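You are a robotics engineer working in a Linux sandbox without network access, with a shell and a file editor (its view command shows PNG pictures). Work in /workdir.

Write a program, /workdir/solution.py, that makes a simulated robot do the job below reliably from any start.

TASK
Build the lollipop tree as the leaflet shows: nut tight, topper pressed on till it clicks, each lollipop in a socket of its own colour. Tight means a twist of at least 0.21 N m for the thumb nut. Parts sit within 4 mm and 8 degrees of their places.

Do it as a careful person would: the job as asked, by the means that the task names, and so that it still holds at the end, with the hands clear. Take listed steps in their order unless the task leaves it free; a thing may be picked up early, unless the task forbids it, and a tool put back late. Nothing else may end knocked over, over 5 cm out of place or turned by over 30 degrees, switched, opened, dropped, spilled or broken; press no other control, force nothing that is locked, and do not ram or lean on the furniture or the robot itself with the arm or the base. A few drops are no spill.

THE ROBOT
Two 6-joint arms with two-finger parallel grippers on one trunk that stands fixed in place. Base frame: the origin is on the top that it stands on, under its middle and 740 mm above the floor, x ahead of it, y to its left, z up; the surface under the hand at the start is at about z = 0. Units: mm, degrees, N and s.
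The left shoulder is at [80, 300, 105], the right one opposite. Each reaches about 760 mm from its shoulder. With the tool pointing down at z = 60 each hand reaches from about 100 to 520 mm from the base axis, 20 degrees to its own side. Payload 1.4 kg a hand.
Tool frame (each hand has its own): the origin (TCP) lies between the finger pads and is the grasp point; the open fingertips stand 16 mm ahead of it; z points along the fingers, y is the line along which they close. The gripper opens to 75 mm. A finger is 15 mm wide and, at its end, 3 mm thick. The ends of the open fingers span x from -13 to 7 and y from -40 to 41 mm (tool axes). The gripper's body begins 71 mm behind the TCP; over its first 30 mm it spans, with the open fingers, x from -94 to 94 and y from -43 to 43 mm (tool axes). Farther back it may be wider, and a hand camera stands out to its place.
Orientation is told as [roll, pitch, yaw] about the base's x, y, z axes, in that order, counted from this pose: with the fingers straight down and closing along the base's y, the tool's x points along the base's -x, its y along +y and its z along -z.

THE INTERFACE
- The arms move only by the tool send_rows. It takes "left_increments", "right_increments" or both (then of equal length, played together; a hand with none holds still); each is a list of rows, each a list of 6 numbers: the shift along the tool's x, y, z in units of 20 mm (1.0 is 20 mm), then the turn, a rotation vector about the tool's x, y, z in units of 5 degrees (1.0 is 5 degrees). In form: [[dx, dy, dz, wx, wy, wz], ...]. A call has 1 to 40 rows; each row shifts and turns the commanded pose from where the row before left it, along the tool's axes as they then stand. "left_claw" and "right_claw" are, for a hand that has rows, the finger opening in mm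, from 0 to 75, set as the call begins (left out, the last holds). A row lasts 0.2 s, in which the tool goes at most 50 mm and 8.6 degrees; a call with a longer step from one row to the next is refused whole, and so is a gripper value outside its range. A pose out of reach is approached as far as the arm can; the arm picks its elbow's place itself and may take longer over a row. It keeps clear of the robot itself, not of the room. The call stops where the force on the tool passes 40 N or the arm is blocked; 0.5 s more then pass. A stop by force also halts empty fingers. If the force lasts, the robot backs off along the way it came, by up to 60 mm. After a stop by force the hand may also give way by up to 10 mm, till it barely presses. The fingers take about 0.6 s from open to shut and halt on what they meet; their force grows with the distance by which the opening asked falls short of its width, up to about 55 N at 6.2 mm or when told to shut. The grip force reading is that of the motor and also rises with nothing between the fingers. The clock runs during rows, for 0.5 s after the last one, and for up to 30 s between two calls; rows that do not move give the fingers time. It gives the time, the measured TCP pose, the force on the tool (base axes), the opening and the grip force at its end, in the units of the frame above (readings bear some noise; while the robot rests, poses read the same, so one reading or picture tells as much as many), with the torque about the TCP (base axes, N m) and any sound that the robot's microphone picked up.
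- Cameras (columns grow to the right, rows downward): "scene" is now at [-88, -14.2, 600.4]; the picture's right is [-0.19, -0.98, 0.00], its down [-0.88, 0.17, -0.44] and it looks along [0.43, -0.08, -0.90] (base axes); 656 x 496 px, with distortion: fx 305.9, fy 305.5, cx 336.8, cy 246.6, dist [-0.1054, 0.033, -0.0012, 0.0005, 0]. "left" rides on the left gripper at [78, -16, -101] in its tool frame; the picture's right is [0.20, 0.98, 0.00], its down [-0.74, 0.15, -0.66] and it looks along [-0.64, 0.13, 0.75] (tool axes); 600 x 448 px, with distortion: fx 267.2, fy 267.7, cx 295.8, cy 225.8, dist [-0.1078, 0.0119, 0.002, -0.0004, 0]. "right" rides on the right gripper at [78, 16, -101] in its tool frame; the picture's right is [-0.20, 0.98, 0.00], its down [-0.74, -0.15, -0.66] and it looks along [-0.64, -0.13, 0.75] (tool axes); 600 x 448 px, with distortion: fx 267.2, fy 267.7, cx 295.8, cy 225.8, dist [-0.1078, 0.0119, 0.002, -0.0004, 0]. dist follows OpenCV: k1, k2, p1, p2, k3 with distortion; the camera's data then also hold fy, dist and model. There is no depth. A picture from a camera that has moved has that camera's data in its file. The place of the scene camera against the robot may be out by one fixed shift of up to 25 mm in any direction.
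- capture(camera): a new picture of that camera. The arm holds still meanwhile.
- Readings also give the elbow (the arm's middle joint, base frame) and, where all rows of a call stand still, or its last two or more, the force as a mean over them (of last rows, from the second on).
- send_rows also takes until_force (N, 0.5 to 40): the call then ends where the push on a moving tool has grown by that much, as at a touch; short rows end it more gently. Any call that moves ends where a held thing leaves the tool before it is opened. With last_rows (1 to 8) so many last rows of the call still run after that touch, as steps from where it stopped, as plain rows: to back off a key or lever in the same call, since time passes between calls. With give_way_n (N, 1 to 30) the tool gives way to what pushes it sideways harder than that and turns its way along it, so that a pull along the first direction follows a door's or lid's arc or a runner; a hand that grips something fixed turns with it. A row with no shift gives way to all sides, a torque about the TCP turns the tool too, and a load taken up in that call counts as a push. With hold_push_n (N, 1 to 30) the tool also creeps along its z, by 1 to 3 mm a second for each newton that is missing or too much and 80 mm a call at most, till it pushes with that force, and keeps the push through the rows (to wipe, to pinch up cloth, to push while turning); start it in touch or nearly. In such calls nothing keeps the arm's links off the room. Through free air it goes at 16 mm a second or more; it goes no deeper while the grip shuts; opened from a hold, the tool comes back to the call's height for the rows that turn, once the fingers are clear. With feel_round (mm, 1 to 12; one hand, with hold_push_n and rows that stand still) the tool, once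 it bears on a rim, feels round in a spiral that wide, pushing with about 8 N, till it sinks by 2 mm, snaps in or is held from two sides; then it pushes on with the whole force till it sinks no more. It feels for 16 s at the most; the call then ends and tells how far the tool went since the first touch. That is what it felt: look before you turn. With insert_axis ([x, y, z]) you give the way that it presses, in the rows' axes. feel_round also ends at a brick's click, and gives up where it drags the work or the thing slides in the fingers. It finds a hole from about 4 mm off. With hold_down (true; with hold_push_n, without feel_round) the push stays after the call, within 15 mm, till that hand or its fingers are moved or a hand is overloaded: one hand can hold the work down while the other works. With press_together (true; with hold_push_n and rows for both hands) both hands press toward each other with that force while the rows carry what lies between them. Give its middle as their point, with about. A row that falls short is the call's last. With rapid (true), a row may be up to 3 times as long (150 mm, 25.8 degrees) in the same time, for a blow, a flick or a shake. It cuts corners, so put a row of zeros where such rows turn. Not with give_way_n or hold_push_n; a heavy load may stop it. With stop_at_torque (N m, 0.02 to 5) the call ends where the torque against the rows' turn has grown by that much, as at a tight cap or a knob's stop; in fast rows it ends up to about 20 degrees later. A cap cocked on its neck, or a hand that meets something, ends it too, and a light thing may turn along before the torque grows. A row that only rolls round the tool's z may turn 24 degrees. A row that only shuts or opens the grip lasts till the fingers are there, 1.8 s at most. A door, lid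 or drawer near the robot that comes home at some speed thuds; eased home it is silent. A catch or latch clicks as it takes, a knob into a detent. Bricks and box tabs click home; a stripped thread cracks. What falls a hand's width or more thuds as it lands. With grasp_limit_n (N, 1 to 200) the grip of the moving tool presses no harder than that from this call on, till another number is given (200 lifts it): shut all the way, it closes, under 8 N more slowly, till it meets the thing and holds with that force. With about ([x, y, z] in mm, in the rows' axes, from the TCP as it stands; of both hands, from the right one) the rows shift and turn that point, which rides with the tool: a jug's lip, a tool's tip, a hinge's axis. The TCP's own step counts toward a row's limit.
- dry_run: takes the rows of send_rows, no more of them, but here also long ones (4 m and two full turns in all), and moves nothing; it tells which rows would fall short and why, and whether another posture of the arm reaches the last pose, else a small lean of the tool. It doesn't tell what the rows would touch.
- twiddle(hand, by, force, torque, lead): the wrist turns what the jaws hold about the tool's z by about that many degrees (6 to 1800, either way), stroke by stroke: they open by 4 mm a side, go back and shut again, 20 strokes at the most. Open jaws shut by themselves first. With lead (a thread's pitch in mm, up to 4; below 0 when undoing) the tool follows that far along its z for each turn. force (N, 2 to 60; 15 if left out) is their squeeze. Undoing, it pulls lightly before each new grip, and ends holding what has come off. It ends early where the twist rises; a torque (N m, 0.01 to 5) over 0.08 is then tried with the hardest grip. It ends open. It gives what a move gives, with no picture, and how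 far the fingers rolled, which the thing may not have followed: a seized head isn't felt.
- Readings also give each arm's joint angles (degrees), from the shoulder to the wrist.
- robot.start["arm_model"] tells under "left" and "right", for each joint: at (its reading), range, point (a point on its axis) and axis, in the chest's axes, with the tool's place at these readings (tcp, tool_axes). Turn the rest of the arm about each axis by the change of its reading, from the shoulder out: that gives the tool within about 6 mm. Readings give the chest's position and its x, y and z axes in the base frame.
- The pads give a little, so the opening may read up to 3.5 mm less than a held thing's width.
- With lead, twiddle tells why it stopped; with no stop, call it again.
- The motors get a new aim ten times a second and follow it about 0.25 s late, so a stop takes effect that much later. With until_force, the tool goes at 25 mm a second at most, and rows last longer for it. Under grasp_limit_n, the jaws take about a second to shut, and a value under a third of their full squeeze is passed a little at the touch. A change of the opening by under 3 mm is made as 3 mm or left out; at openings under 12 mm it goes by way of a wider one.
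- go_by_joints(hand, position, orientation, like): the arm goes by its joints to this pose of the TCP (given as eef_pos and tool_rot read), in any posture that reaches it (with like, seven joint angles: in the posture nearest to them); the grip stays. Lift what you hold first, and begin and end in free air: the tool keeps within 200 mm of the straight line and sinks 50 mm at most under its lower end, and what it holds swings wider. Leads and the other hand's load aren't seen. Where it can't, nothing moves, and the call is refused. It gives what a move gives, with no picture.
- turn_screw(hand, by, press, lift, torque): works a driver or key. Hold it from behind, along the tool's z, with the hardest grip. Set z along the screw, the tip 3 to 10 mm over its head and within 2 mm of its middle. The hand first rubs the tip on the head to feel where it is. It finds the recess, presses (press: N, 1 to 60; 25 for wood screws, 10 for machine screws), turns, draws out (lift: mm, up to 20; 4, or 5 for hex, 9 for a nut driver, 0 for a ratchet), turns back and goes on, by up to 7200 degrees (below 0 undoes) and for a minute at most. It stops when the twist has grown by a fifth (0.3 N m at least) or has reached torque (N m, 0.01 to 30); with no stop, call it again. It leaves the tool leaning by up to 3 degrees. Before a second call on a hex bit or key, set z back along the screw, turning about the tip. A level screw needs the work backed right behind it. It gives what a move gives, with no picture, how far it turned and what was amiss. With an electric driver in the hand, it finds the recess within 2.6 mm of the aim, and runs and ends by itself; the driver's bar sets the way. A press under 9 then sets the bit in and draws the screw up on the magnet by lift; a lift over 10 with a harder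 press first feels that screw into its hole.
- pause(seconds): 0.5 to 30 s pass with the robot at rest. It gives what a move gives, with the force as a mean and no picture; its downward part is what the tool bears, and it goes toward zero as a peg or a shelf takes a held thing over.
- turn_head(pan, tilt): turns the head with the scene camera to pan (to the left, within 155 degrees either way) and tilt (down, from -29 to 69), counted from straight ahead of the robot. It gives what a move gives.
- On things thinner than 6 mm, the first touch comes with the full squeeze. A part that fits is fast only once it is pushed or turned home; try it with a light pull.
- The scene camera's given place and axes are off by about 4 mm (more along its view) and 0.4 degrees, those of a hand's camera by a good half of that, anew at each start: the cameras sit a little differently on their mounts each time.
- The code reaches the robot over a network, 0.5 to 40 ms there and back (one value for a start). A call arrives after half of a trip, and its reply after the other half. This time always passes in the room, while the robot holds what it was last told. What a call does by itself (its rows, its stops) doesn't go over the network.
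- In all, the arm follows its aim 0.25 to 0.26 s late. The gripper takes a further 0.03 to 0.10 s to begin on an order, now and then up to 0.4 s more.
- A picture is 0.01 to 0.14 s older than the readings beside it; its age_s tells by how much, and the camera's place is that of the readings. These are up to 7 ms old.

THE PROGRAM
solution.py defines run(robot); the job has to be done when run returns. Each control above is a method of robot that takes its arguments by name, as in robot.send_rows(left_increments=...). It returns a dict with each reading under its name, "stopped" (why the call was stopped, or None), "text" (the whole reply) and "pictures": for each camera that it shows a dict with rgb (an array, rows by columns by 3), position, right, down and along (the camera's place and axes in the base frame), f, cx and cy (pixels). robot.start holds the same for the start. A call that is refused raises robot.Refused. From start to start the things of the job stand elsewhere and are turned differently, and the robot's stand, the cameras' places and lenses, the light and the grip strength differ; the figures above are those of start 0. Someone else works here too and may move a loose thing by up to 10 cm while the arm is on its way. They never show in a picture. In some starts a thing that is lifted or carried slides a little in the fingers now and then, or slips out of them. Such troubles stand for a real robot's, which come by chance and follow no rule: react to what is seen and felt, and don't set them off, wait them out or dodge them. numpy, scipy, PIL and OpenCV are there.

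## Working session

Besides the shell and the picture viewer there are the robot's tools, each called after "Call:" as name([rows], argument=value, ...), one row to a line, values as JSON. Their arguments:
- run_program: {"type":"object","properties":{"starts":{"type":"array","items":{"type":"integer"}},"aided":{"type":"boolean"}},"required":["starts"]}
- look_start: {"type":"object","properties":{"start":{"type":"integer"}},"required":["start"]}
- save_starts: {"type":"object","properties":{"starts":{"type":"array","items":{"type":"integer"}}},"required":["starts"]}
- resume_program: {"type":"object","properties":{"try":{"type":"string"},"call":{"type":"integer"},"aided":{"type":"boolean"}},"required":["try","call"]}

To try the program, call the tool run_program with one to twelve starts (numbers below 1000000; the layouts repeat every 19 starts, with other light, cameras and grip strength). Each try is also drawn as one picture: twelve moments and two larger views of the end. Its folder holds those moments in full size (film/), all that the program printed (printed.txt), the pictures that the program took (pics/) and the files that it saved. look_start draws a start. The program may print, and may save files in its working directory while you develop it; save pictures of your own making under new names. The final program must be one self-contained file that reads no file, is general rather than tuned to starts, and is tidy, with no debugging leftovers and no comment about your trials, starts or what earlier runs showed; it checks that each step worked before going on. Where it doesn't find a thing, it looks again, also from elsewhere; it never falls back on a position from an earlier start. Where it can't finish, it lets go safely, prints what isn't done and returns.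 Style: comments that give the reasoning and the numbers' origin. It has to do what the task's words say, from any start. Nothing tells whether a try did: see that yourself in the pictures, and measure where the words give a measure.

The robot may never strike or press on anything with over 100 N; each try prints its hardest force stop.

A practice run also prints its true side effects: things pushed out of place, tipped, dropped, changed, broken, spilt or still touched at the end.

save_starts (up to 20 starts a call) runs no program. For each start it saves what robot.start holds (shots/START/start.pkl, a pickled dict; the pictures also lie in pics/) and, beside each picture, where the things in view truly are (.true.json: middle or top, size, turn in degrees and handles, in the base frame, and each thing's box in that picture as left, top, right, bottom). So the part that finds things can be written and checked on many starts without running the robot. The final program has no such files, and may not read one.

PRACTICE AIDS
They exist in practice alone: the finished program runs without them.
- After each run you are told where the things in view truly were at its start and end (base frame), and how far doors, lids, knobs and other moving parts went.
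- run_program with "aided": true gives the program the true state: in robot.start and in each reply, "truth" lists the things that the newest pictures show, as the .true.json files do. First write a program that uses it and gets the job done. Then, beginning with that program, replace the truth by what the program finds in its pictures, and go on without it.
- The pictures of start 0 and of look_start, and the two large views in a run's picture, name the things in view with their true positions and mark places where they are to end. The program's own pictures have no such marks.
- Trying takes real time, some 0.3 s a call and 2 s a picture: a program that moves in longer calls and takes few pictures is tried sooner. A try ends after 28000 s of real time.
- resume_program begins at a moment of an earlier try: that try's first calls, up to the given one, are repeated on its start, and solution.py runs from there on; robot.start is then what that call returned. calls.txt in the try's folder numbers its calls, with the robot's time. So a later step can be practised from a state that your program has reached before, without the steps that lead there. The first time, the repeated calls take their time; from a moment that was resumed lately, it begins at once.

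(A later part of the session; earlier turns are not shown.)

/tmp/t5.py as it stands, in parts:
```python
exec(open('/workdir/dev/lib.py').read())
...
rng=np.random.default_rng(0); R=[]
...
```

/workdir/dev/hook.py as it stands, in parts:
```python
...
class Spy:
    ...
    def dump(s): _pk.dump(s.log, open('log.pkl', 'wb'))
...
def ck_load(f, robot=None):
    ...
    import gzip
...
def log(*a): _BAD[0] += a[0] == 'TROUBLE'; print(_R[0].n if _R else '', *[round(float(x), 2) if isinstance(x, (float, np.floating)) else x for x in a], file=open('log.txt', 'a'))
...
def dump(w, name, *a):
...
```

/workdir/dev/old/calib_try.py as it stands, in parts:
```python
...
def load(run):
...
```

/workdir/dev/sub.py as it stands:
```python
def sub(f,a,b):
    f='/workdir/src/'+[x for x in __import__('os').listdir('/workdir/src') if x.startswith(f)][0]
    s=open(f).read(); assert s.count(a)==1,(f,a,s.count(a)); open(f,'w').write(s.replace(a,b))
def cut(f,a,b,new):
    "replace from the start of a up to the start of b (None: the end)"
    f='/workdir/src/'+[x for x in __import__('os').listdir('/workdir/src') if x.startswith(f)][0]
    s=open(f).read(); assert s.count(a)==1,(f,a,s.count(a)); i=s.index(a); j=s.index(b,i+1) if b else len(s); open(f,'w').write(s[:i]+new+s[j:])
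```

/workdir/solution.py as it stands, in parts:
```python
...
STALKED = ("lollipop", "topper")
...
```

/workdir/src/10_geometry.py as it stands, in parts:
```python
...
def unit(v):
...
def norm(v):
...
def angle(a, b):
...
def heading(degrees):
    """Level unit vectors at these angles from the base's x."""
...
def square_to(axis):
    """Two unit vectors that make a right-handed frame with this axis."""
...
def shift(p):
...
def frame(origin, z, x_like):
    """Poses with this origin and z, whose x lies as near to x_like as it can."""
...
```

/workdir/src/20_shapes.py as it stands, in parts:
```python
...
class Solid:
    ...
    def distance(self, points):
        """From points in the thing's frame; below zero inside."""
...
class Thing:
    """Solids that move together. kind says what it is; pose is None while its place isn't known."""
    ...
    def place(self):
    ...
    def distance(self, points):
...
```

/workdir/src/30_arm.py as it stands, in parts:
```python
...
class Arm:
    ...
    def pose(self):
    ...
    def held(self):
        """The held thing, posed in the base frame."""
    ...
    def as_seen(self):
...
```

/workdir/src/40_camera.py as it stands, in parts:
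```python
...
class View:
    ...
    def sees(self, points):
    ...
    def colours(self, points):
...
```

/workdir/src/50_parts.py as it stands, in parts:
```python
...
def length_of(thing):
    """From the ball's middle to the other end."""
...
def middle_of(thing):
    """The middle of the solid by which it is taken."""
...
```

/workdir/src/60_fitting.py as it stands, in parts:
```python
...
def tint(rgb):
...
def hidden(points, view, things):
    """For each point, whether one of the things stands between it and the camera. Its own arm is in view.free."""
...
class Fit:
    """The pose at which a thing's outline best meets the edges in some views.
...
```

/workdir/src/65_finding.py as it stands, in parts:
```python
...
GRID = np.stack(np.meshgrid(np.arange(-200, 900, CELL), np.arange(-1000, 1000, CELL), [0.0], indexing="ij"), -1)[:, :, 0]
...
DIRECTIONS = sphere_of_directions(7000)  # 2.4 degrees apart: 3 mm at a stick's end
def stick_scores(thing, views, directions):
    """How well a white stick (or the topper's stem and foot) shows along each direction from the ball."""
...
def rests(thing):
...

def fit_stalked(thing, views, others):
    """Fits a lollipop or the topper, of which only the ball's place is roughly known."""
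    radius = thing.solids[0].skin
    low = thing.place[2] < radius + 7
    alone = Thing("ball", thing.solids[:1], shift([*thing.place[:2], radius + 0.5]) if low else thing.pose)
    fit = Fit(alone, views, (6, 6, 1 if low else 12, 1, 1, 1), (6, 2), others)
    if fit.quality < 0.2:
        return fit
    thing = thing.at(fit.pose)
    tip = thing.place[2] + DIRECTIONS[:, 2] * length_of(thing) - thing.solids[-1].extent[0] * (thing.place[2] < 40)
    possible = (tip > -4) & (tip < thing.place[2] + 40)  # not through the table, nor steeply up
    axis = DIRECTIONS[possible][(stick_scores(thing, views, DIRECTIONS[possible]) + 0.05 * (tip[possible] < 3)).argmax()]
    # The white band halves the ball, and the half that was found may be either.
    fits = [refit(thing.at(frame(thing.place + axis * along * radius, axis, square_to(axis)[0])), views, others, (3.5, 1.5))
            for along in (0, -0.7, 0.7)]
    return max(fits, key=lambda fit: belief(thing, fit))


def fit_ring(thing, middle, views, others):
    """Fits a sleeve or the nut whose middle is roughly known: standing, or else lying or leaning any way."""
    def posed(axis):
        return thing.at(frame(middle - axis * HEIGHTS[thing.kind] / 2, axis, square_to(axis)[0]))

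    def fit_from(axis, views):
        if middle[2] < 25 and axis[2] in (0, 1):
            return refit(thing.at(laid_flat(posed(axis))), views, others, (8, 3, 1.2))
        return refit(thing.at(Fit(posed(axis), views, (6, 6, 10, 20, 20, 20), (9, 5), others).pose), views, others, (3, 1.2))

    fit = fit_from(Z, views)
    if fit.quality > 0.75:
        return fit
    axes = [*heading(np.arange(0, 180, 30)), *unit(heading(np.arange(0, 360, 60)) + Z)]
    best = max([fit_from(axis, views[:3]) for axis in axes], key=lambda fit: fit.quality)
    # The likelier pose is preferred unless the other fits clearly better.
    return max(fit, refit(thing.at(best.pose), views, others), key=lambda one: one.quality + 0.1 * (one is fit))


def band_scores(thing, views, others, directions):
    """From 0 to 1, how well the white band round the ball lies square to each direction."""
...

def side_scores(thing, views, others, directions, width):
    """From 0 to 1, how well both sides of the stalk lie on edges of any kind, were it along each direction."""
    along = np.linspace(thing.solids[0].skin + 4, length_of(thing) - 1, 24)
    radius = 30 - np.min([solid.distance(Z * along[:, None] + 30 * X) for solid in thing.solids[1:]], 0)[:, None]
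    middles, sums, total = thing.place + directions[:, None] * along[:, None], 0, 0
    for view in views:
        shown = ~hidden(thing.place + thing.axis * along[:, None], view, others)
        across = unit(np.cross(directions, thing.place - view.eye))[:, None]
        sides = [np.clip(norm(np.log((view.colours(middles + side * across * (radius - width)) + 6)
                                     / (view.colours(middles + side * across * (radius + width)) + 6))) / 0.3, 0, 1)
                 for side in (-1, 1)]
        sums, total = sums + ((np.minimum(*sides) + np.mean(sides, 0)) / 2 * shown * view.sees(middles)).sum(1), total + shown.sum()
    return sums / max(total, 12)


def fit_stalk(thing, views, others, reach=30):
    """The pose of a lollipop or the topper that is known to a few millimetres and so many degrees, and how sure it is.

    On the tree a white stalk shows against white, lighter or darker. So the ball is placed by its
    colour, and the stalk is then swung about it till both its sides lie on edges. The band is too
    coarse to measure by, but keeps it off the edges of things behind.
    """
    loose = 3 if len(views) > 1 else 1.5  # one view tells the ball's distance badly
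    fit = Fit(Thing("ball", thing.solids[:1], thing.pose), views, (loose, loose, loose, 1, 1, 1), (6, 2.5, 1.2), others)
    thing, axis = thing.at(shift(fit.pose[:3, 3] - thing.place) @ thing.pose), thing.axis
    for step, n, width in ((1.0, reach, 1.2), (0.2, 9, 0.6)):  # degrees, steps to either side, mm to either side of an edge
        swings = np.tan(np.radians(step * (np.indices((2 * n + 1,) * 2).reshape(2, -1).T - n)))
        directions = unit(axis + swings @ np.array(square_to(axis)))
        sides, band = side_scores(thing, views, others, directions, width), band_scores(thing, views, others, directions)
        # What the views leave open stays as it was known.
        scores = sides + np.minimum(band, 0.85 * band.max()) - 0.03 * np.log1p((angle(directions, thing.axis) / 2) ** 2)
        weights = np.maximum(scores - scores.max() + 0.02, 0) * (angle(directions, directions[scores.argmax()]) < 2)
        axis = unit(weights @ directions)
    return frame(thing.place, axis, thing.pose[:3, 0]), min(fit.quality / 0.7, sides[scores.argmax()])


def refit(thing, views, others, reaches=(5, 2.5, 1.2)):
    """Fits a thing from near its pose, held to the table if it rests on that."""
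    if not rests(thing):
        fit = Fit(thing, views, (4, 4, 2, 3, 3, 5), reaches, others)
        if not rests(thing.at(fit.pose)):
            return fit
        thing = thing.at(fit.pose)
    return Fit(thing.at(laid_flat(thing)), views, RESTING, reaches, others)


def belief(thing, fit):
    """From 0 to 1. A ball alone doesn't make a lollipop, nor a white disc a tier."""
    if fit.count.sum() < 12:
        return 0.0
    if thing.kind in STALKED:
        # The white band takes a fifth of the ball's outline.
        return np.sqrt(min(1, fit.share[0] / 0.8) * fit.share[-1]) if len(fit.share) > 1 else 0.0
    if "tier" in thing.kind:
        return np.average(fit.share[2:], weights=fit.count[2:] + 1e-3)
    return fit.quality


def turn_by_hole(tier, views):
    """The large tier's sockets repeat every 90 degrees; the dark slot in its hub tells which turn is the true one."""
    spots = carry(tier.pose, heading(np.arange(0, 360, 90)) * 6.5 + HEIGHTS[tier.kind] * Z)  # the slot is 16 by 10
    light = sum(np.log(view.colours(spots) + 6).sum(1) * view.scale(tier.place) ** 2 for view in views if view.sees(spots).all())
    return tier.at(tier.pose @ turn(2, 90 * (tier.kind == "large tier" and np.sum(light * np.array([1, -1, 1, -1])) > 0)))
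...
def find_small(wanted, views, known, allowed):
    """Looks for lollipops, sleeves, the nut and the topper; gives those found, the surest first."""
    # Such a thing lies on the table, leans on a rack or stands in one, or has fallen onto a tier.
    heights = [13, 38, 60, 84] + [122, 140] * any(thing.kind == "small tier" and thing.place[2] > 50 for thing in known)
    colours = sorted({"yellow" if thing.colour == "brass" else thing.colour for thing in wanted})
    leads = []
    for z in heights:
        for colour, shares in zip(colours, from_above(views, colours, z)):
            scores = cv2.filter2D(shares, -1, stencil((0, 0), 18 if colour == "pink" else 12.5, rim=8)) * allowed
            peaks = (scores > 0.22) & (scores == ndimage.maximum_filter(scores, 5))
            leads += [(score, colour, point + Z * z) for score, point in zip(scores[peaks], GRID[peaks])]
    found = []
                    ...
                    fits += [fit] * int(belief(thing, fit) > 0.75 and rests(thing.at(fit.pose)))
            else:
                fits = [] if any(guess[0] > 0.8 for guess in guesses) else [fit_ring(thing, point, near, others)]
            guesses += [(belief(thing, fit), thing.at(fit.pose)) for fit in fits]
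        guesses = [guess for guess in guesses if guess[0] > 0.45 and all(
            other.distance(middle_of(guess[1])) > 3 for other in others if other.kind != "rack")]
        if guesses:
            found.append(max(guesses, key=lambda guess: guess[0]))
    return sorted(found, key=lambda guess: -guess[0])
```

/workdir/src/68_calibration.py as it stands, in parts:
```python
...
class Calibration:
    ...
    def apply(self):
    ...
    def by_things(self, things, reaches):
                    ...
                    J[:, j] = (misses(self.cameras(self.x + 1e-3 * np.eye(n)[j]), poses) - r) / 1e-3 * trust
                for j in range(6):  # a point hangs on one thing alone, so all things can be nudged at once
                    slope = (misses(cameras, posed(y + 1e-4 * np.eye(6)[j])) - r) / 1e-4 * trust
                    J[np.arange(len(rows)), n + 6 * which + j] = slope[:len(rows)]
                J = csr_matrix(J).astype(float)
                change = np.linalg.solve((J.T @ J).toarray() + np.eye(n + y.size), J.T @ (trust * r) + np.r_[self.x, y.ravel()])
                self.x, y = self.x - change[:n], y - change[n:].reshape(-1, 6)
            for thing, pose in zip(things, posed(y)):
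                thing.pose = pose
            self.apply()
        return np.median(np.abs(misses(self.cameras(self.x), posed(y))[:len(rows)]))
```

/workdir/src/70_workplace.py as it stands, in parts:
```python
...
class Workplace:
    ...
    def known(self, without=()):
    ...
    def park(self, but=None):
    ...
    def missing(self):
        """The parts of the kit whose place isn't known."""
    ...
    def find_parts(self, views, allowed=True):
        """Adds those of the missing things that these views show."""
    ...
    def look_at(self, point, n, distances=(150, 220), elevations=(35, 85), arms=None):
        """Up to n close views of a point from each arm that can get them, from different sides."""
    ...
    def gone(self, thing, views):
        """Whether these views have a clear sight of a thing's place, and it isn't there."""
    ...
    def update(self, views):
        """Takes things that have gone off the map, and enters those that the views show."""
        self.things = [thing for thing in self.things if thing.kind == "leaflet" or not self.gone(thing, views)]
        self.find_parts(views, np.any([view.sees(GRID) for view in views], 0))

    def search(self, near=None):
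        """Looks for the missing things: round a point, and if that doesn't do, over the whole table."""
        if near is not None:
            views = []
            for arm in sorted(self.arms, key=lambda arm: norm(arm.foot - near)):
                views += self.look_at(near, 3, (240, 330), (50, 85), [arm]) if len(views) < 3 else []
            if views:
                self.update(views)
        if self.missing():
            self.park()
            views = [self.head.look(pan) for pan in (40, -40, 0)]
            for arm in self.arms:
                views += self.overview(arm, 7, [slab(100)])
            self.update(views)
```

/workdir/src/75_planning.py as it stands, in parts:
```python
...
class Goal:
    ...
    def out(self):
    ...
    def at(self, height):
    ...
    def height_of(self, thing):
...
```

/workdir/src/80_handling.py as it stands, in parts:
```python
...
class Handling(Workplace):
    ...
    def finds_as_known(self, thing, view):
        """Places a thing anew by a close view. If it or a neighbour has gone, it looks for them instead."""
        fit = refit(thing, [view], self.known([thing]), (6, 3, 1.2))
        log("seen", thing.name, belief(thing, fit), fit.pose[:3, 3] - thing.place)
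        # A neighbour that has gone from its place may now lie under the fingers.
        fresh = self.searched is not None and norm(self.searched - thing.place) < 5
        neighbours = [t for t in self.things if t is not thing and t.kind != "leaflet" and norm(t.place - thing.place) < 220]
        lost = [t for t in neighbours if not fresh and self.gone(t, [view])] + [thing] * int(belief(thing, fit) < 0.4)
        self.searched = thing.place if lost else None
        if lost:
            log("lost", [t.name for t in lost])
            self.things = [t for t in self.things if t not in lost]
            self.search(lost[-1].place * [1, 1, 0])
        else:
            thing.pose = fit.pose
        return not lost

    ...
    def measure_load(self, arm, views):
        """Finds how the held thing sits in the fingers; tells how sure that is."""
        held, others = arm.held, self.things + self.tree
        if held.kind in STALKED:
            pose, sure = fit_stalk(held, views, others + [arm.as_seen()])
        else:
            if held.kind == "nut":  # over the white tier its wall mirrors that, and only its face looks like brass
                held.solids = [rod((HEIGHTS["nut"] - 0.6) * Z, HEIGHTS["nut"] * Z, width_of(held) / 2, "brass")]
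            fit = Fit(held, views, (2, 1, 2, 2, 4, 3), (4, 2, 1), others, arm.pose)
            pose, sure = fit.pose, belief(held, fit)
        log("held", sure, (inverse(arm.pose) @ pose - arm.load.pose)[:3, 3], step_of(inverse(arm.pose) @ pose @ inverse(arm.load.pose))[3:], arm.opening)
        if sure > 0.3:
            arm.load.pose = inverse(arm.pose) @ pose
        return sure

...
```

View /tmp/a.png

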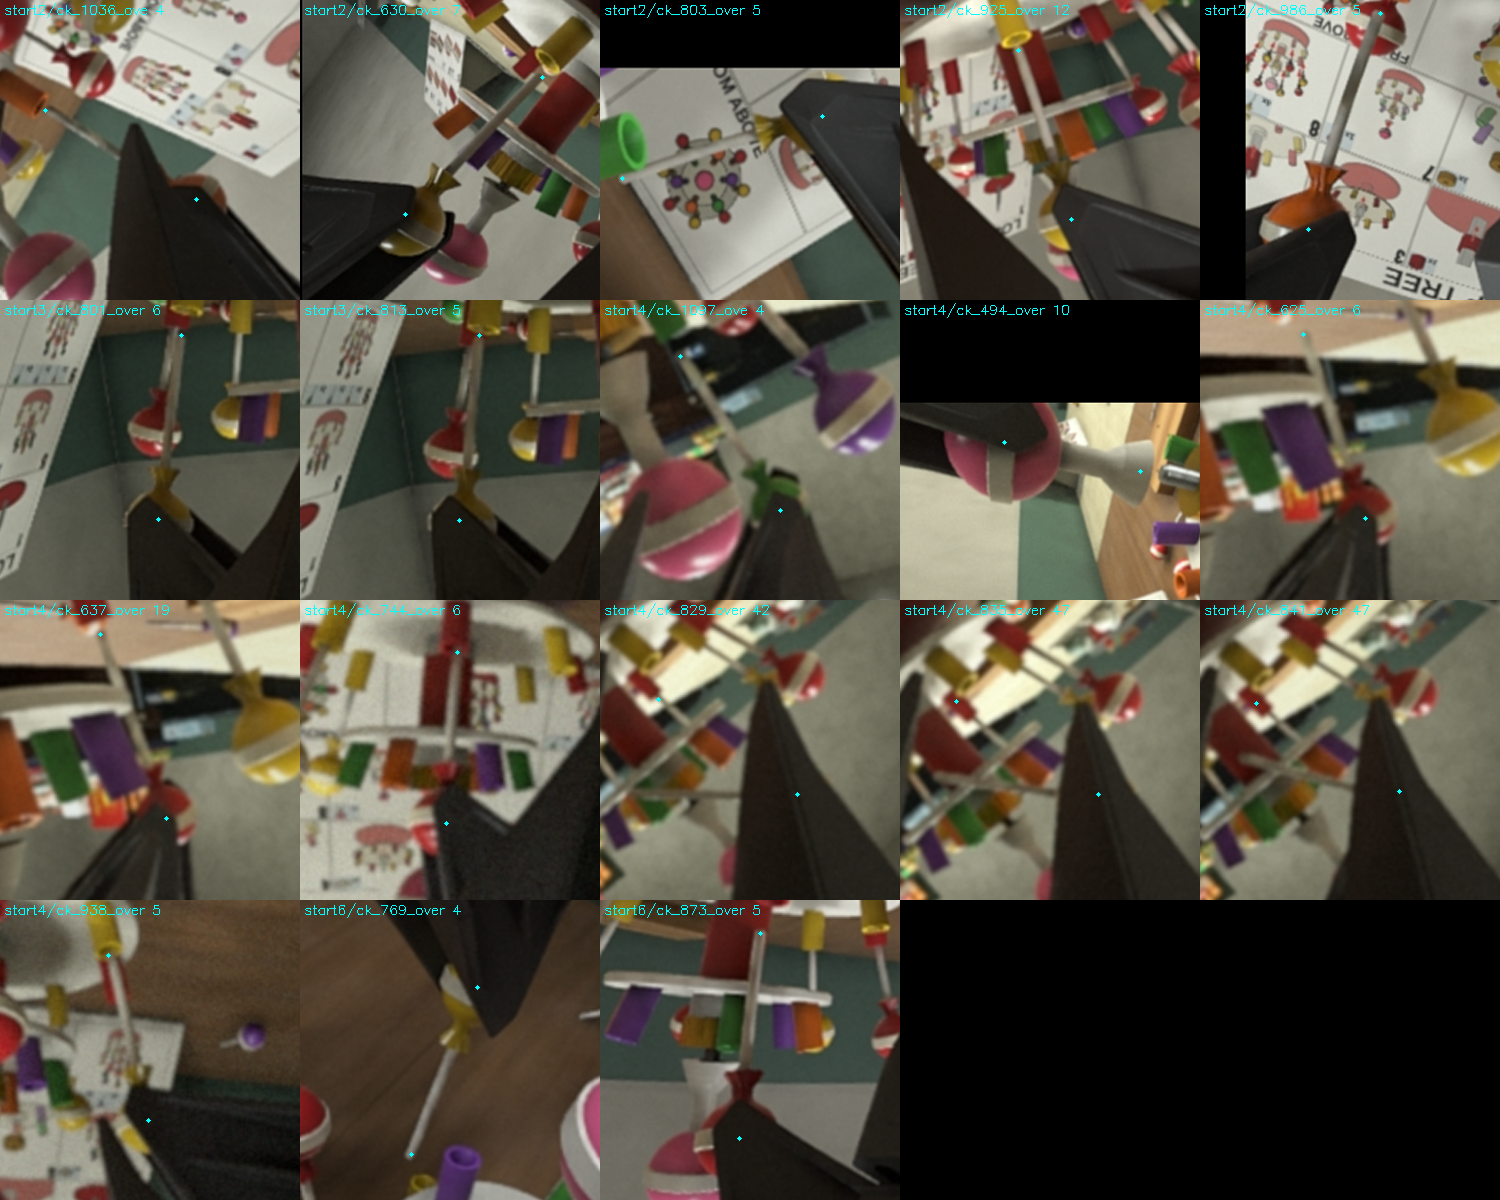

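```bash
cd /workdir; cat > /tmp/t7.py <<'E'
exec(open('/workdir/dev/lib.py').read())
F=sorted(glob.glob('/workdir/runs/030_*/ck_*_over.pkl'),key=lambda f:(f.split('/')[3],int(f.split('ck_')[1].split('_')[0])))
BAD={'4':(829,835,841,849,494,500),'9':(566,572,578,586)}
part=int(sys.argv[1]); out=[]
for f in F[part::2]:
    if int(f.split('ck_')[1].split('_')[0]) in BAD.get(f.split('start')[1].split('/')[0],()): continue
    w=ck_load(f); arm,goal,watchers=w.dev; views=[a.last_view for a in watchers if a]; held=arm.held; others=w.things+w.tree+[arm.as_seen()]
    if goal.height_of(held)<10 or len(views)<2: continue
    sw=np.arange(-20,20.1,0.5); dirs=np.array([Rotation.from_rotvec(arm.pose[:3,1]*a,degrees=True).apply(held.axis) for a in sw])
    along=np.linspace(held.solids[0].skin+4,length_of(held)-1,24)
    radius=30-np.min([s.distance(Z*along[:,None]+30*X) for s in held.solids[1:]],0)[:,None]
    mid=held.place+dirs[:,None]*along[:,None]; D=[]
    for v in views:
        shown=~hidden(held.place+held.axis*along[:,None],v,others); across=unit(np.cross(dirs,held.place-v.eye))[:,None]
        offs=[radius*0]+[s*(radius+d) for d in(-1.2,1.2,-0.6,0.6) for s in(-1,1)]
        D.append((np.array([v.colours(mid+across*o) for o in offs]),shown*v.sees(mid),shown.sum()))
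    out.append((f[14:],held.kind,D,band_scores(held,views,others,dirs)))
pickle.dump(out,open(f'/tmp/r7_{part}.pkl','wb'))
E
time (python /tmp/t7.py 0 & python /tmp/t7.py 1; wait)
cat > /tmp/t8.py <<'E'
exec(open('/workdir/dev/lib.py').read())
R=sorted(pickle.load(open('/tmp/r7_0.pkl','rb'))+pickle.load(open('/tmp/r7_1.pkl','rb')),key=lambda r:r[0]); sw=np.arange(-20,20.1,0.5)
def score(D,sat=0.3,smooth=0,pale=0,both=0.5):
    s=0;n=0
    for C,shown,k in D:
        Lg=np.log(C+6); sides=[np.clip(norm(Lg[1+i]-Lg[3+i])/sat,0,1) for i in(0,1)]
        e=both*np.minimum(*sides)+(1-both)*np.mean(sides,0)
        if smooth:
            d=norm(np.diff(Lg[0],axis=1)); d=np.concatenate([d[:,:1],d],1); e=e/(1+(d/smooth)**2)
        if pale:
            a,b=tint(C[0]); e=e*np.clip(2-np.hypot(a-0.08,b-0.14)/pale,0,1)
        s=s+(e*shown).sum(1); n+=k
    return s/max(n,12)
def test(prior=0.03,**kw):
    bad=0;tot=0;worst=[]
    for f,kind,D,band in R:
        s=score(D,**kw)+np.minimum(band,0.85*band.max()); b=0
        for p in(-10,-6,-3,0,3,6,10):
            t=s-prior*np.log1p(((sw-p)/2)**2); b+=abs(sw[t.argmax()])>1.6; tot+=1
        bad+=b; worst+=[f[4:-9]]*(b>3)
    print(prior,kw,round(100*bad/tot,1),len(worst),worst[:7])
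print(len(R))
test(); test(0.01)
for sat in(0.15,0.3,0.5):
  for sm in(0,0.15,0.3):
    for pale in(0,0.25): test(0.015,sat=sat,smooth=sm,pale=pale)
E
python /tmp/t8.py
```

```text
210
real	0m16.182s
user	0m30.196s
sys	0m0.543s
Traceback (most recent call last):
  File "/tmp/t8.py", line 23, in <module>
    test(); test(0.01)
    ~~~~^^
  File "/tmp/t8.py", line 20, in test
    bad+=b; worst+=[f[4:-9]]*(b>3)
                   ~~~~~~~~~^^~~~~
TypeError: can't multiply sequence by non-int of type 'numpy.bool'
```

```bash
cd /workdir; sed -i 's/\*(b>3)/*int(b>3)/' /tmp/t8.py; python /tmp/t8.py
```

```text
210
0.03 {} 10.6 12 ['start2/ck_1364', 'start2/ck_1368', 'start2/ck_624', 'start2/ck_672', 'start2/ck_678', 'start2/ck_788', 'start2/ck_803']
0.01 {} 6.1 7 ['start2/ck_624', 'start2/ck_678', 'start2/ck_788', 'start2/ck_815', 'start2/ck_867', 'start6/ck_818', 'start7/ck_521']
0.015 {'sat': 0.15, 'smooth': 0, 'pale': 0} 14.9 17 ['start2/ck_1308', 'start2/ck_1368', 'start2/ck_788', 'start2/ck_794', 'start2/ck_815', 'start3/ck_1287', 'start3/ck_1383']
0.015 {'sat': 0.15, 'smooth': 0, 'pale': 0.25} 6.5 10 ['start2/ck_1308', 'start2/ck_788', 'start2/ck_794', 'start2/ck_815', 'start3/ck_1287', 'start3/ck_1317', 'start4/ck_701']
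0.015 {'sat': 0.15, 'smooth': 0.15, 'pale': 0} 6.2 8 ['start2/ck_1308', 'start2/ck_762', 'start2/ck_794', 'start3/ck_1317', 'start4/ck_1054', 'start6/ck_812', 'start7/ck_527']
0.015 {'sat': 0.15, 'smooth': 0.15, 'pale': 0.25} 5.1 7 ['start2/ck_1308', 'start2/ck_762', 'start2/ck_794', 'start3/ck_1317', 'start6/ck_812', 'start7/ck_527', 'start7/ck_775']
0.015 {'sat': 0.15, 'smooth': 0.3, 'pale': 0} 5.4 7 ['start2/ck_1308', 'start2/ck_788', 'start2/ck_794', 'start3/ck_1317', 'start4/ck_1054', 'start6/ck_812', 'start7/ck_527']
0.015 {'sat': 0.15, 'smooth': 0.3, 'pale': 0.25} 3.9 4 ['start2/ck_1308', 'start2/ck_794', 'start3/ck_1317', 'start6/ck_812']
0.015 {'sat': 0.3, 'smooth': 0, 'pale': 0} 6.7 7 ['start2/ck_624', 'start2/ck_678', 'start2/ck_788', 'start2/ck_803', 'start2/ck_815', 'start2/ck_867', 'start7/ck_521']
0.015 {'sat': 0.3, 'smooth': 0, 'pale': 0.25} 3.5 4 ['start2/ck_624', 'start2/ck_788', 'start2/ck_815', 'start3/ck_1317']
0.015 {'sat': 0.3, 'smooth': 0.15, 'pale': 0} 2.1 4 ['start2/ck_624', 'start3/ck_1317', 'start6/ck_812', 'start7/ck_527']
0.015 {'sat': 0.3, 'smooth': 0.15, 'pale': 0.25} 2.4 4 ['start2/ck_624', 'start3/ck_1317', 'start6/ck_812', 'start7/ck_527']
0.015 {'sat': 0.3, 'smooth': 0.3, 'pale': 0} 2.4 4 ['start2/ck_624', 'start3/ck_1317', 'start6/ck_812', 'start7/ck_527']
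0.015 {'sat': 0.3, 'smooth': 0.3, 'pale': 0.25} 1.6 3 ['start2/ck_624', 'start3/ck_1317', 'start6/ck_812']
0.015 {'sat': 0.5, 'smooth': 0, 'pale': 0} 4.7 5 ['start2/ck_678', 'start2/ck_788', 'start2/ck_803', 'start2/ck_815', 'start7/ck_521']
0.015 {'sat': 0.5, 'smooth': 0, 'pale': 0.25} 3.6 5 ['start2/ck_624', 'start2/ck_678', 'start2/ck_788', 'start2/ck_815', 'start3/ck_1317']
0.015 {'sat': 0.5, 'smooth': 0.15, 'pale': 0} 3.0 4 ['start2/ck_624', 'start3/ck_1317', 'start6/ck_812', 'start7/ck_527']
0.015 {'sat': 0.5, 'smooth': 0.15, 'pale': 0.25} 2.9 4 ['start2/ck_1308', 'start2/ck_624', 'start3/ck_1317', 'start6/ck_812']
0.015 {'sat': 0.5, 'smooth': 0.3, 'pale': 0} 2.5 4 ['start2/ck_624', 'start3/ck_1317', 'start6/ck_812', 'start7/ck_521']
0.015 {'sat': 0.5, 'smooth': 0.3, 'pale': 0.25} 2.2 4 ['start2/ck_1308', 'start2/ck_624', 'start3/ck_1317', 'start6/ck_812']
```

```bash
cd /workdir; python - <<'E'
exec(open('/workdir/dev/sub.py').read())
cut('65','def side_scores(','def refit(','''def side_scores(thing, views, others, directions, width):
    """From 0 to 1, how well each direction shows a pale, even stalk with edges of any kind on both sides."""
    along = np.linspace(thing.solids[0].skin + 4, length_of(thing) - 1, 24)
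    radius = 30 - np.min([solid.distance(Z * along[:, None] + 30 * X) for solid in thing.solids[1:]], 0)[:, None]
    middles, sums, total = thing.place + directions[:, None] * along[:, None], 0, 0
    for view in views:
        shown = ~hidden(thing.place + thing.axis * along[:, None], view, others)
        across = unit(np.cross(directions, thing.place - view.eye))[:, None]
        sides = [np.clip(norm(np.log((view.colours(middles + side * across * (radius - width)) + 6)
                                     / (view.colours(middles + side * across * (radius + width)) + 6))) / 0.3, 0, 1)
                 for side in (-1, 1)]
        rgb = view.colours(middles)
        even = 1 / (1 + (norm(np.diff(np.log(rgb + 6), axis=1, prepend=np.log(rgb[:, 1:2] + 6))) / 0.3) ** 2)
        pale = np.clip(2 - np.hypot(tint(rgb)[0] - 0.08, tint(rgb)[1] - 0.14) / 0.25, 0, 1)  # the table tints it
        sums = sums + ((np.minimum(*sides) + np.mean(sides, 0)) / 2 * even * pale * shown * view.sees(middles)).sum(1)
        total += shown.sum()
    return sums / max(total, 12)


def fit_stalk(thing, views, others):
    """How sure, and in what pose, the views show a lollipop or the topper whose ball is known to a few millimetres.

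    On the tree a white stalk shows against white, lighter or darker. So the ball is placed by its
    colour, and the stalk is then swung about it till both its sides lie on edges. The band is too
    coarse to measure by, but tells where to seek, and keeps the stalk off the edges of other things.
    """
    loose = 3 if len(views) > 1 else 1.5  # one view tells the ball's distance badly
    fit = Fit(Thing("ball", thing.solids[:1], thing.pose), views, (loose, loose, loose, 1, 1, 1), (6, 2.5, 1.2), others)
    thing = thing.at(shift(fit.pose[:3, 3] - thing.place) @ thing.pose)
    directions = np.r_[[thing.axis], DIRECTIONS[DIRECTIONS @ thing.axis > 0]]
    bands = band_scores(thing, views, others, directions)
    if bands[0] < bands.max() - 0.35:  # it has swung by more than 20 degrees
        thing.pose = frame(thing.place, directions[bands.argmax()], thing.pose[:3, 0])
    axis = thing.axis
    for step, n, width in ((1.0, 25, 1.2), (0.2, 9, 0.6)):  # degrees, steps to either side, mm to either side of an edge
        swings = np.tan(np.radians(step * (np.indices((2 * n + 1,) * 2).reshape(2, -1).T - n)))
        directions = unit(axis + swings @ np.array(square_to(axis)))
        sides = side_scores(thing, views, others, directions, width)
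        band = np.minimum(band_scores(thing, views, others, directions) - bands.max() + 0.12, 0)
        # What the views leave open stays as it was known.
        scores = sides + band - 0.015 * np.log1p((angle(directions, thing.axis) / 2) ** 2)
        weights = np.maximum(scores - scores.max() + 0.02, 0) * (angle(directions, directions[scores.argmax()]) < 2)
        axis = unit(weights @ directions)
    sure = min(fit.quality / 0.7, (1.3 * sides + 3 * band)[scores.argmax()])
    return sure, frame(thing.place, axis, thing.pose[:3, 0])


''')
sub('80','pose, sure = fit_stalk(held','sure, pose = fit_stalk(held')
sub('80','pose, sure = fit.pose, belief(held, fit)','sure, pose = belief(held, fit), fit.pose')
sub('80','''        fit = refit(thing, [view], self.known([thing]), (6, 3, 1.2))
        log("seen", thing.name, belief(thing, fit), fit.pose[:3, 3] - thing.place)
''','''        fit = refit(thing, [view], self.known([thing]), (6, 3, 1.2))
        sure, pose = belief(thing, fit), fit.pose
        if thing.kind in STALKED and sure < 0.6 and not rests(thing):
            sure, pose = max((sure, pose), fit_stalk(thing, [view], self.known([thing])), key=lambda found: found[0])
        log("seen", thing.name, sure, pose[:3, 3] - thing.place)
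''')
sub('80','[thing] * int(belief(thing, fit) < 0.4)','[thing] * int(sure < 0.4)')
sub('80','''            thing.pose = fit.pose
        return not lost''','''            thing.pose = pose
        return not lost''')
cut('65','def fit_stalked(','def fit_ring(','''def fit_stalked(thing, views, others):
    """How sure, and in what pose, the views show a lollipop or the topper whose ball's place is roughly known."""
    radius = thing.solids[0].skin
    low = thing.place[2] < radius + 7
    alone = Thing("ball", thing.solids[:1], shift([*thing.place[:2], radius + 0.5]) if low else thing.pose)
    fit = Fit(alone, views, (6, 6, 1 if low else 12, 1, 1, 1), (6, 2), others)
    if fit.quality < 0.2:
        return 0.0, fit.pose
    thing = thing.at(fit.pose)
    tip = thing.place[2] + DIRECTIONS[:, 2] * length_of(thing) - thing.solids[-1].extent[0] * (thing.place[2] < 40)
    possible = (tip > -4) & (tip < thing.place[2] + 40)  # not through the table, nor steeply up
    axis = DIRECTIONS[possible][(stick_scores(thing, views, DIRECTIONS[possible]) + 0.05 * (tip[possible] < 3)).argmax()]
    # The white band halves the ball, and the half that was found may be either.
    fits = [refit(thing.at(frame(thing.place + axis * along * radius, axis, square_to(axis)[0])), views, others, (3.5, 1.5))
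            for along in (0, -0.7, 0.7)]
    found = [(belief(thing, fit), fit.pose) for fit in fits]
    if thing.place[2] > 45 and surest(found)[0] < 0.6:  # on a white tier, only its band tells where the stalk is
        axis = DIRECTIONS[band_scores(thing, views, others, DIRECTIONS).argmax()]
        found += [fit_stalk(thing.at(frame(thing.place, way * axis, square_to(axis)[0])), views[:4], others) for way in (-1, 1)]
    return surest(found)


''')
sub('65','''def fit_stalked(''','''def surest(found):
    return max(found, key=lambda one: one[0])


def fit_stalked(''')
sub('80','max((sure, pose), fit_stalk(thing, [view], self.known([thing])), key=lambda found: found[0])','surest([(sure, pose), fit_stalk(thing, [view], self.known([thing]))])')
sub('65','''    """Fits a sleeve or the nut whose middle is roughly known: standing, or else lying or leaning any way."""''','''    """The same for a sleeve or the nut whose middle is roughly known: standing, or else lying or leaning any way."""''')
sub('65','''    if fit.quality > 0.75:
        return fit
    axes = [*heading(np.arange(0, 180, 30)), *unit(heading(np.arange(0, 360, 60)) + Z)]
    best = max([fit_from(axis, views[:3]) for axis in axes], key=lambda fit: fit.quality)
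    # The likelier pose is preferred unless the other fits clearly better.
    return max(fit, refit(thing.at(best.pose), views, others), key=lambda one: one.quality + 0.1 * (one is fit))
''','''    if fit.quality > 0.75:
        return belief(thing, fit), fit.pose
    axes = [*heading(np.arange(0, 180, 30)), *unit(heading(np.arange(0, 360, 60)) + Z)]
    other = refit(thing.at(max([fit_from(axis, views[:3]) for axis in axes], key=lambda fit: fit.quality).pose), views, others)
    # With all that freedom, a shape fits something more easily; so it counts for less.
    return surest([(belief(thing, fit), fit.pose), (belief(thing, other) - 0.15, other.pose)])
''')
cut('65','''            if thing.kind in STALKED:
                fits = [fit_stalked''','''    return sorted(found, key''','''            if thing.kind in STALKED:
                guesses.append((*fit_stalked(thing.at(shift(point)), near, others), thing))
                if 0.15 < guesses[-1][0] < 0.6 and point[2] < 20:  # it may have rolled between the pictures
                    sure, pose = fit_stalked(thing.at(shift(point)), near[:1], others)
                    guesses += [(sure, pose, thing)] * int(sure > 0.75 and rests(thing.at(pose)))
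            elif all(guess[0] < 0.8 for guess in guesses):
                guesses.append((*fit_ring(thing, point, near, others), thing))
        guesses = [(sure, thing.at(pose)) for sure, pose, thing in guesses if sure > 0.45 and all(
            other.distance(middle_of(thing.at(pose))) > 3 for other in others if other.kind != "rack")]
        if guesses:
            found.append(surest(guesses))
''')
sub('65','[122, 140] * any','[122, 145] * any')
sub('70','''        if self.missing():
            self.park()
''','''        if self.missing() and len(self.tree) > 2:  # it may have fallen onto a tier
            self.update(self.look_at(self.tree[0].place + 90 * Z, 3, (220, 290), (30, 70)))
        if self.missing():
            self.park()
''')
sub('70','''        self.things = [thing for thing in self.things if thing.kind == "leaflet" or not self.gone(thing, views)]
        self.find_parts(views, np.any([view.sees(GRID) for view in views], 0))
''','''        if views:
            self.things = [thing for thing in self.things if thing.kind == "leaflet" or not self.gone(thing, views)]
            self.find_parts(views, np.any([view.sees(GRID) for view in views], 0))
''')
sub('70','''            if views:
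                self.update(views)
''','''            self.update(views)
''')
sub('70','''"""Looks for the missing things: round a point, and if that doesn't do, over the whole table."""''','''"""Looks for the missing things: round a point, then on the tree, then over the whole table."""''')
E
sed -i 's/W\[5\]=.*//; s/611,623/590,645/' /tmp/t3.py; cat >> /tmp/t3.py <<'E'
E
time python /tmp/t3.py
sed -i 's/pn,sn=fit_stalk/sn,pn=fit_stalk/; s/; po,so=old\[.fit_stalk.\](held.at(p0),views,others)/; po,so=pn,goal.height_of(held)/' /tmp/t5.py;  time (python /tmp/t5.py 0 & python /tmp/t5.py 1; wait); python - <<'E'
import pickle,numpy as np
R=sorted(pickle.load(open('/tmp/r5_0.pkl','rb'))+pickle.load(open('/tmp/r5_1.pkl','rb')))
A=np.array([r[3:] for r in R]); np.set_printoptions(precision=2,suppress=True,linewidth=200)
print(len(R),'new old snew height minper bmax bat bang dt'); print(np.percentile(A,[1,5,50,95,99],axis=0))
for r in R:
    if r[3]>2 or r[5]<0.4: print(r[:3],np.array(r[3:]))
E
```

```text
030_start10 4 views; missing ['short sleeve']
  time 7.1 [('short sleeve', array([471., 190.,  13.]), array([ 0.7 ,  0.71, -0.  ]))]
  truth [([488.0, 194.0, 14.0], 90, 136.0)]
030_start9 14 views; missing ['topper']
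  time 2.6 [('topper', array([296.,  99., 141.]), array([0.96, 0.25, 0.13]))]
  truth []
291 new old snew height minper bmax bat bang dt
[[ 0.03  0.03  0.36 -0.75  0.03  0.56  0.47  0.37  0.41]
 [ 0.07  0.07  0.41  0.06  0.17  0.75  0.72  0.63  0.46]
 [ 0.42  0.42  0.63 24.67  0.48  0.86  0.85  3.04  0.6 ]
 [16.36 16.36  0.82 35.08  0.64  0.88  0.88 14.05  0.71]
 [76.11 76.11  0.87 37.08  0.68  0.88  0.88 19.93  0.76]]
('030_start2/ck_1024_over.pkl', 'lollipop', 2) [ 0.31  0.31  0.37 28.68  0.2   0.86  0.86  2.84  0.68]
('030_start2/ck_1030_over.pkl', 'lollipop', 2) [19.56 19.56  0.4  29.81  0.22  0.85  0.8  15.91  0.6 ]
('030_start2/ck_1036_over.pkl', 'lollipop', 2) [24.04 24.04  0.46 24.26  0.2   0.86  0.76 14.15  0.65]
('030_start2/ck_1101_over.pkl', 'lollipop', 2) [26.51 26.51  0.6  34.96  0.22  0.83  0.73 18.02  0.69]
('030_start2/ck_1266_over.pkl', 'lollipop', 2) [22.96 22.96  0.47 -0.06  0.26  0.84  0.74 19.12  0.69]
('030_start2/ck_1308_over.pkl', 'lollipop', 2) [ 2.78  2.78  0.6  25.89  0.53  0.8   0.8   2.73  0.61]
('030_start2/ck_568_over.pkl', 'lollipop', 2) [ 2.56  2.56  0.57 -0.08  0.38  0.87  0.84  5.29  0.59]
('030_start2/ck_624_over.pkl', 'lollipop', 2) [ 3.62  3.62  0.62 31.33  0.55  0.83  0.81  6.28  0.62]
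('030_start2/ck_687_over.pkl', 'lollipop', 2) [9.12 9.12 0.41 1.98 0.27 0.88 0.82 8.69 0.57]
('030_start2/ck_929_over.pkl', 'lollipop', 2) [31.39 31.39  0.62 -0.22  0.28  0.87  0.73 22.    0.66]
('030_start2/ck_980_over.pkl', 'lollipop', 2) [27.23 27.23  0.75 23.74  0.12  0.88  0.76 19.7   0.69]
('030_start2/ck_986_over.pkl', 'lollipop', 2) [ 5.82  5.82  0.67 28.84  0.17  0.87  0.87  4.93  0.65]
('030_start3/ck_1257_over.pkl', 'lollipop', 2) [31.91 31.91  0.59  0.09  0.13  0.62  0.47 28.02  0.42]
('030_start3/ck_1317_over.pkl', 'lollipop', 2) [ 9.15  9.15  0.65 34.15  0.4   0.79  0.71 10.56  0.49]
('030_start3/ck_1337_over.pkl', 'lollipop', 2) [ 9.85  9.85  0.42 -0.86  0.3   0.85  0.83  5.53  0.6 ]
('030_start3/ck_1383_over.pkl', 'lollipop', 2) [ 0.18  0.18  0.38 24.5   0.37  0.86  0.86  1.84  0.55]
('030_start3/ck_1389_over.pkl', 'lollipop', 2) [ 0.11  0.11  0.39 24.62  0.39  0.86  0.85  2.52  0.55]
('030_start3/ck_1395_over.pkl', 'lollipop', 2) [16.88 16.88  0.33  1.68  0.27  0.85  0.67 13.95  0.51]
('030_start3/ck_725_over.pkl', 'lollipop', 2) [10.81 10.81  0.4   0.37  0.26  0.86  0.82  6.28  0.65]
('030_start4/ck_1153_over.pkl', 'lollipop', 2) [0.27 0.27 0.38 0.53 0.43 0.86 0.86 1.29 0.58]
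('030_start4/ck_1175_over.pkl', 'lollipop', 2) [ 6.49  6.49  0.65 34.58  0.56  0.87  0.86  4.07  0.52]
('030_start4/ck_1181_over.pkl', 'lollipop', 2) [ 5.4   5.4   0.59 25.79  0.57  0.87  0.86  7.62  0.55]
('030_start4/ck_1187_over.pkl', 'lollipop', 2) [ 4.51  4.51  0.68 25.39  0.53  0.86  0.86  3.51  0.65]
('030_start4/ck_494_over.pkl', 'topper', 2) [ 3.86  3.86  0.55 19.4   0.38  0.85  0.81  4.14  0.56]
('030_start4/ck_645_over.pkl', 'lollipop', 2) [1.   1.   0.4  1.08 0.38 0.86 0.86 2.95 0.69]
('030_start4/ck_754_over.pkl', 'lollipop', 2) [32.5  32.5   0.48  0.88  0.27  0.88  0.8  18.47  0.57]
('030_start4/ck_829_over.pkl', 'lollipop', 2) [75.36 75.36  0.59 35.26  0.13  0.53  0.44 15.66  0.53]
('030_start4/ck_835_over.pkl', 'lollipop', 2) [62.51 62.51  0.6  23.52  0.08  0.56  0.55  2.18  0.57]
('030_start4/ck_841_over.pkl', 'lollipop', 2) [87.23 87.23  0.67 26.05  0.19  0.53  0.46 19.66  0.61]
('030_start4/ck_849_over.pkl', 'lollipop', 2) [82.88 82.88  0.44  1.15  0.1   0.73  0.67 15.45  0.54]
('030_start4/ck_949_over.pkl', 'lollipop', 2) [18.61 18.61  0.36  2.21  0.17  0.87  0.78 17.01  0.61]
('030_start6/ck_763_over.pkl', 'lollipop', 2) [95.59 95.59  0.23 -0.67  0.15  0.44  0.41  6.72  0.51]
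('030_start6/ck_785_over.pkl', 'lollipop', 2) [10.3  10.3   0.51  0.37  0.09  0.68  0.66  6.34  0.62]
('030_start6/ck_812_over.pkl', 'lollipop', 2) [ 2.14  2.14  0.63 23.97  0.52  0.85  0.85  1.97  0.63]
('030_start6/ck_879_over.pkl', 'lollipop', 2) [ 5.35  5.35  0.67 25.3   0.49  0.86  0.86  4.39  0.61]
('030_start6/ck_883_over.pkl', 'lollipop', 2) [ 4.09  4.09  0.7  25.14  0.64  0.86  0.86  3.11  0.61]
('030_start6/ck_893_over.pkl', 'lollipop', 2) [3.64 3.64 0.69 0.72 0.63 0.86 0.86 2.95 0.63]
('030_start7/ck_1006_over.pkl', 'lollipop', 2) [ 4.11  4.11  0.67 20.29  0.01  0.86  0.85  3.85  0.57]
('030_start7/ck_1010_over.pkl', 'lollipop', 2) [ 7.46  7.46  0.45 -0.05  0.33  0.81  0.79 16.1   0.61]
('030_start7/ck_1127_over.pkl', 'lollipop', 2) [ 4.1   4.1   0.45 25.74  0.3   0.82  0.79 11.07  0.5 ]
('030_start7/ck_1133_over.pkl', 'lollipop', 2) [ 1.82  1.82  0.39 25.6   0.    0.78  0.76 82.21  0.53]
('030_start7/ck_1141_over.pkl', 'lollipop', 2) [1.84 1.84 0.36 0.38 0.41 0.79 0.79 2.84 0.43]
('030_start7/ck_556_over.pkl', 'lollipop', 2) [ 2.53  2.53  0.72 31.88  0.52  0.85  0.84  3.57  0.73]
('030_start7/ck_559_over.pkl', 'lollipop', 2) [ 3.34  3.34  0.74 25.24  0.5   0.87  0.86  4.2   0.67]
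('030_start7/ck_571_over.pkl', 'lollipop', 2) [ 2.05  2.05  0.56 31.79  0.4   0.77  0.77  3.77  0.48]
('030_start7/ck_576_over.pkl', 'lollipop', 2) [ 3.02  3.02  0.65 24.43  0.49  0.75  0.75  3.14  0.46]
('030_start7/ck_582_over.pkl', 'lollipop', 2) [ 3.62  3.62  0.57 25.48  0.49  0.77  0.77  1.96  0.46]
('030_start7/ck_792_over.pkl', 'lollipop', 2) [4.75 4.75 0.62 2.43 0.39 0.82 0.78 5.19 0.57]
('030_start7/ck_926_over.pkl', 'lollipop', 2) [ 0.34  0.34  0.34 24.41  0.46  0.88  0.87  4.69  0.7 ]
('030_start7/ck_978_over.pkl', 'lollipop', 2) [ 4.18  4.18  0.53 25.93  0.03  0.86  0.86  2.67  0.59]
('030_start7/ck_984_over.pkl', 'lollipop', 2) [ 5.08  5.08  0.54 29.15  0.16  0.85  0.85  4.35  0.66]
('030_start9/ck_566_over.pkl', 'topper', 2) [12.77 12.77  0.67 20.8   0.44  0.85  0.82  5.99  0.52]
('030_start9/ck_572_over.pkl', 'topper', 2) [15.85 15.85  0.75 14.06  0.45  0.86  0.85  0.64  0.33]
('030_start9/ck_578_over.pkl', 'topper', 2) [15.77 15.77  0.76 11.07  0.43  0.85  0.85  2.4   0.56]
real	0m10.580s
user	0m11.137s
sys	0m0.293s

real	2m12.089s
user	4m18.712s
sys	0m2.535s
```

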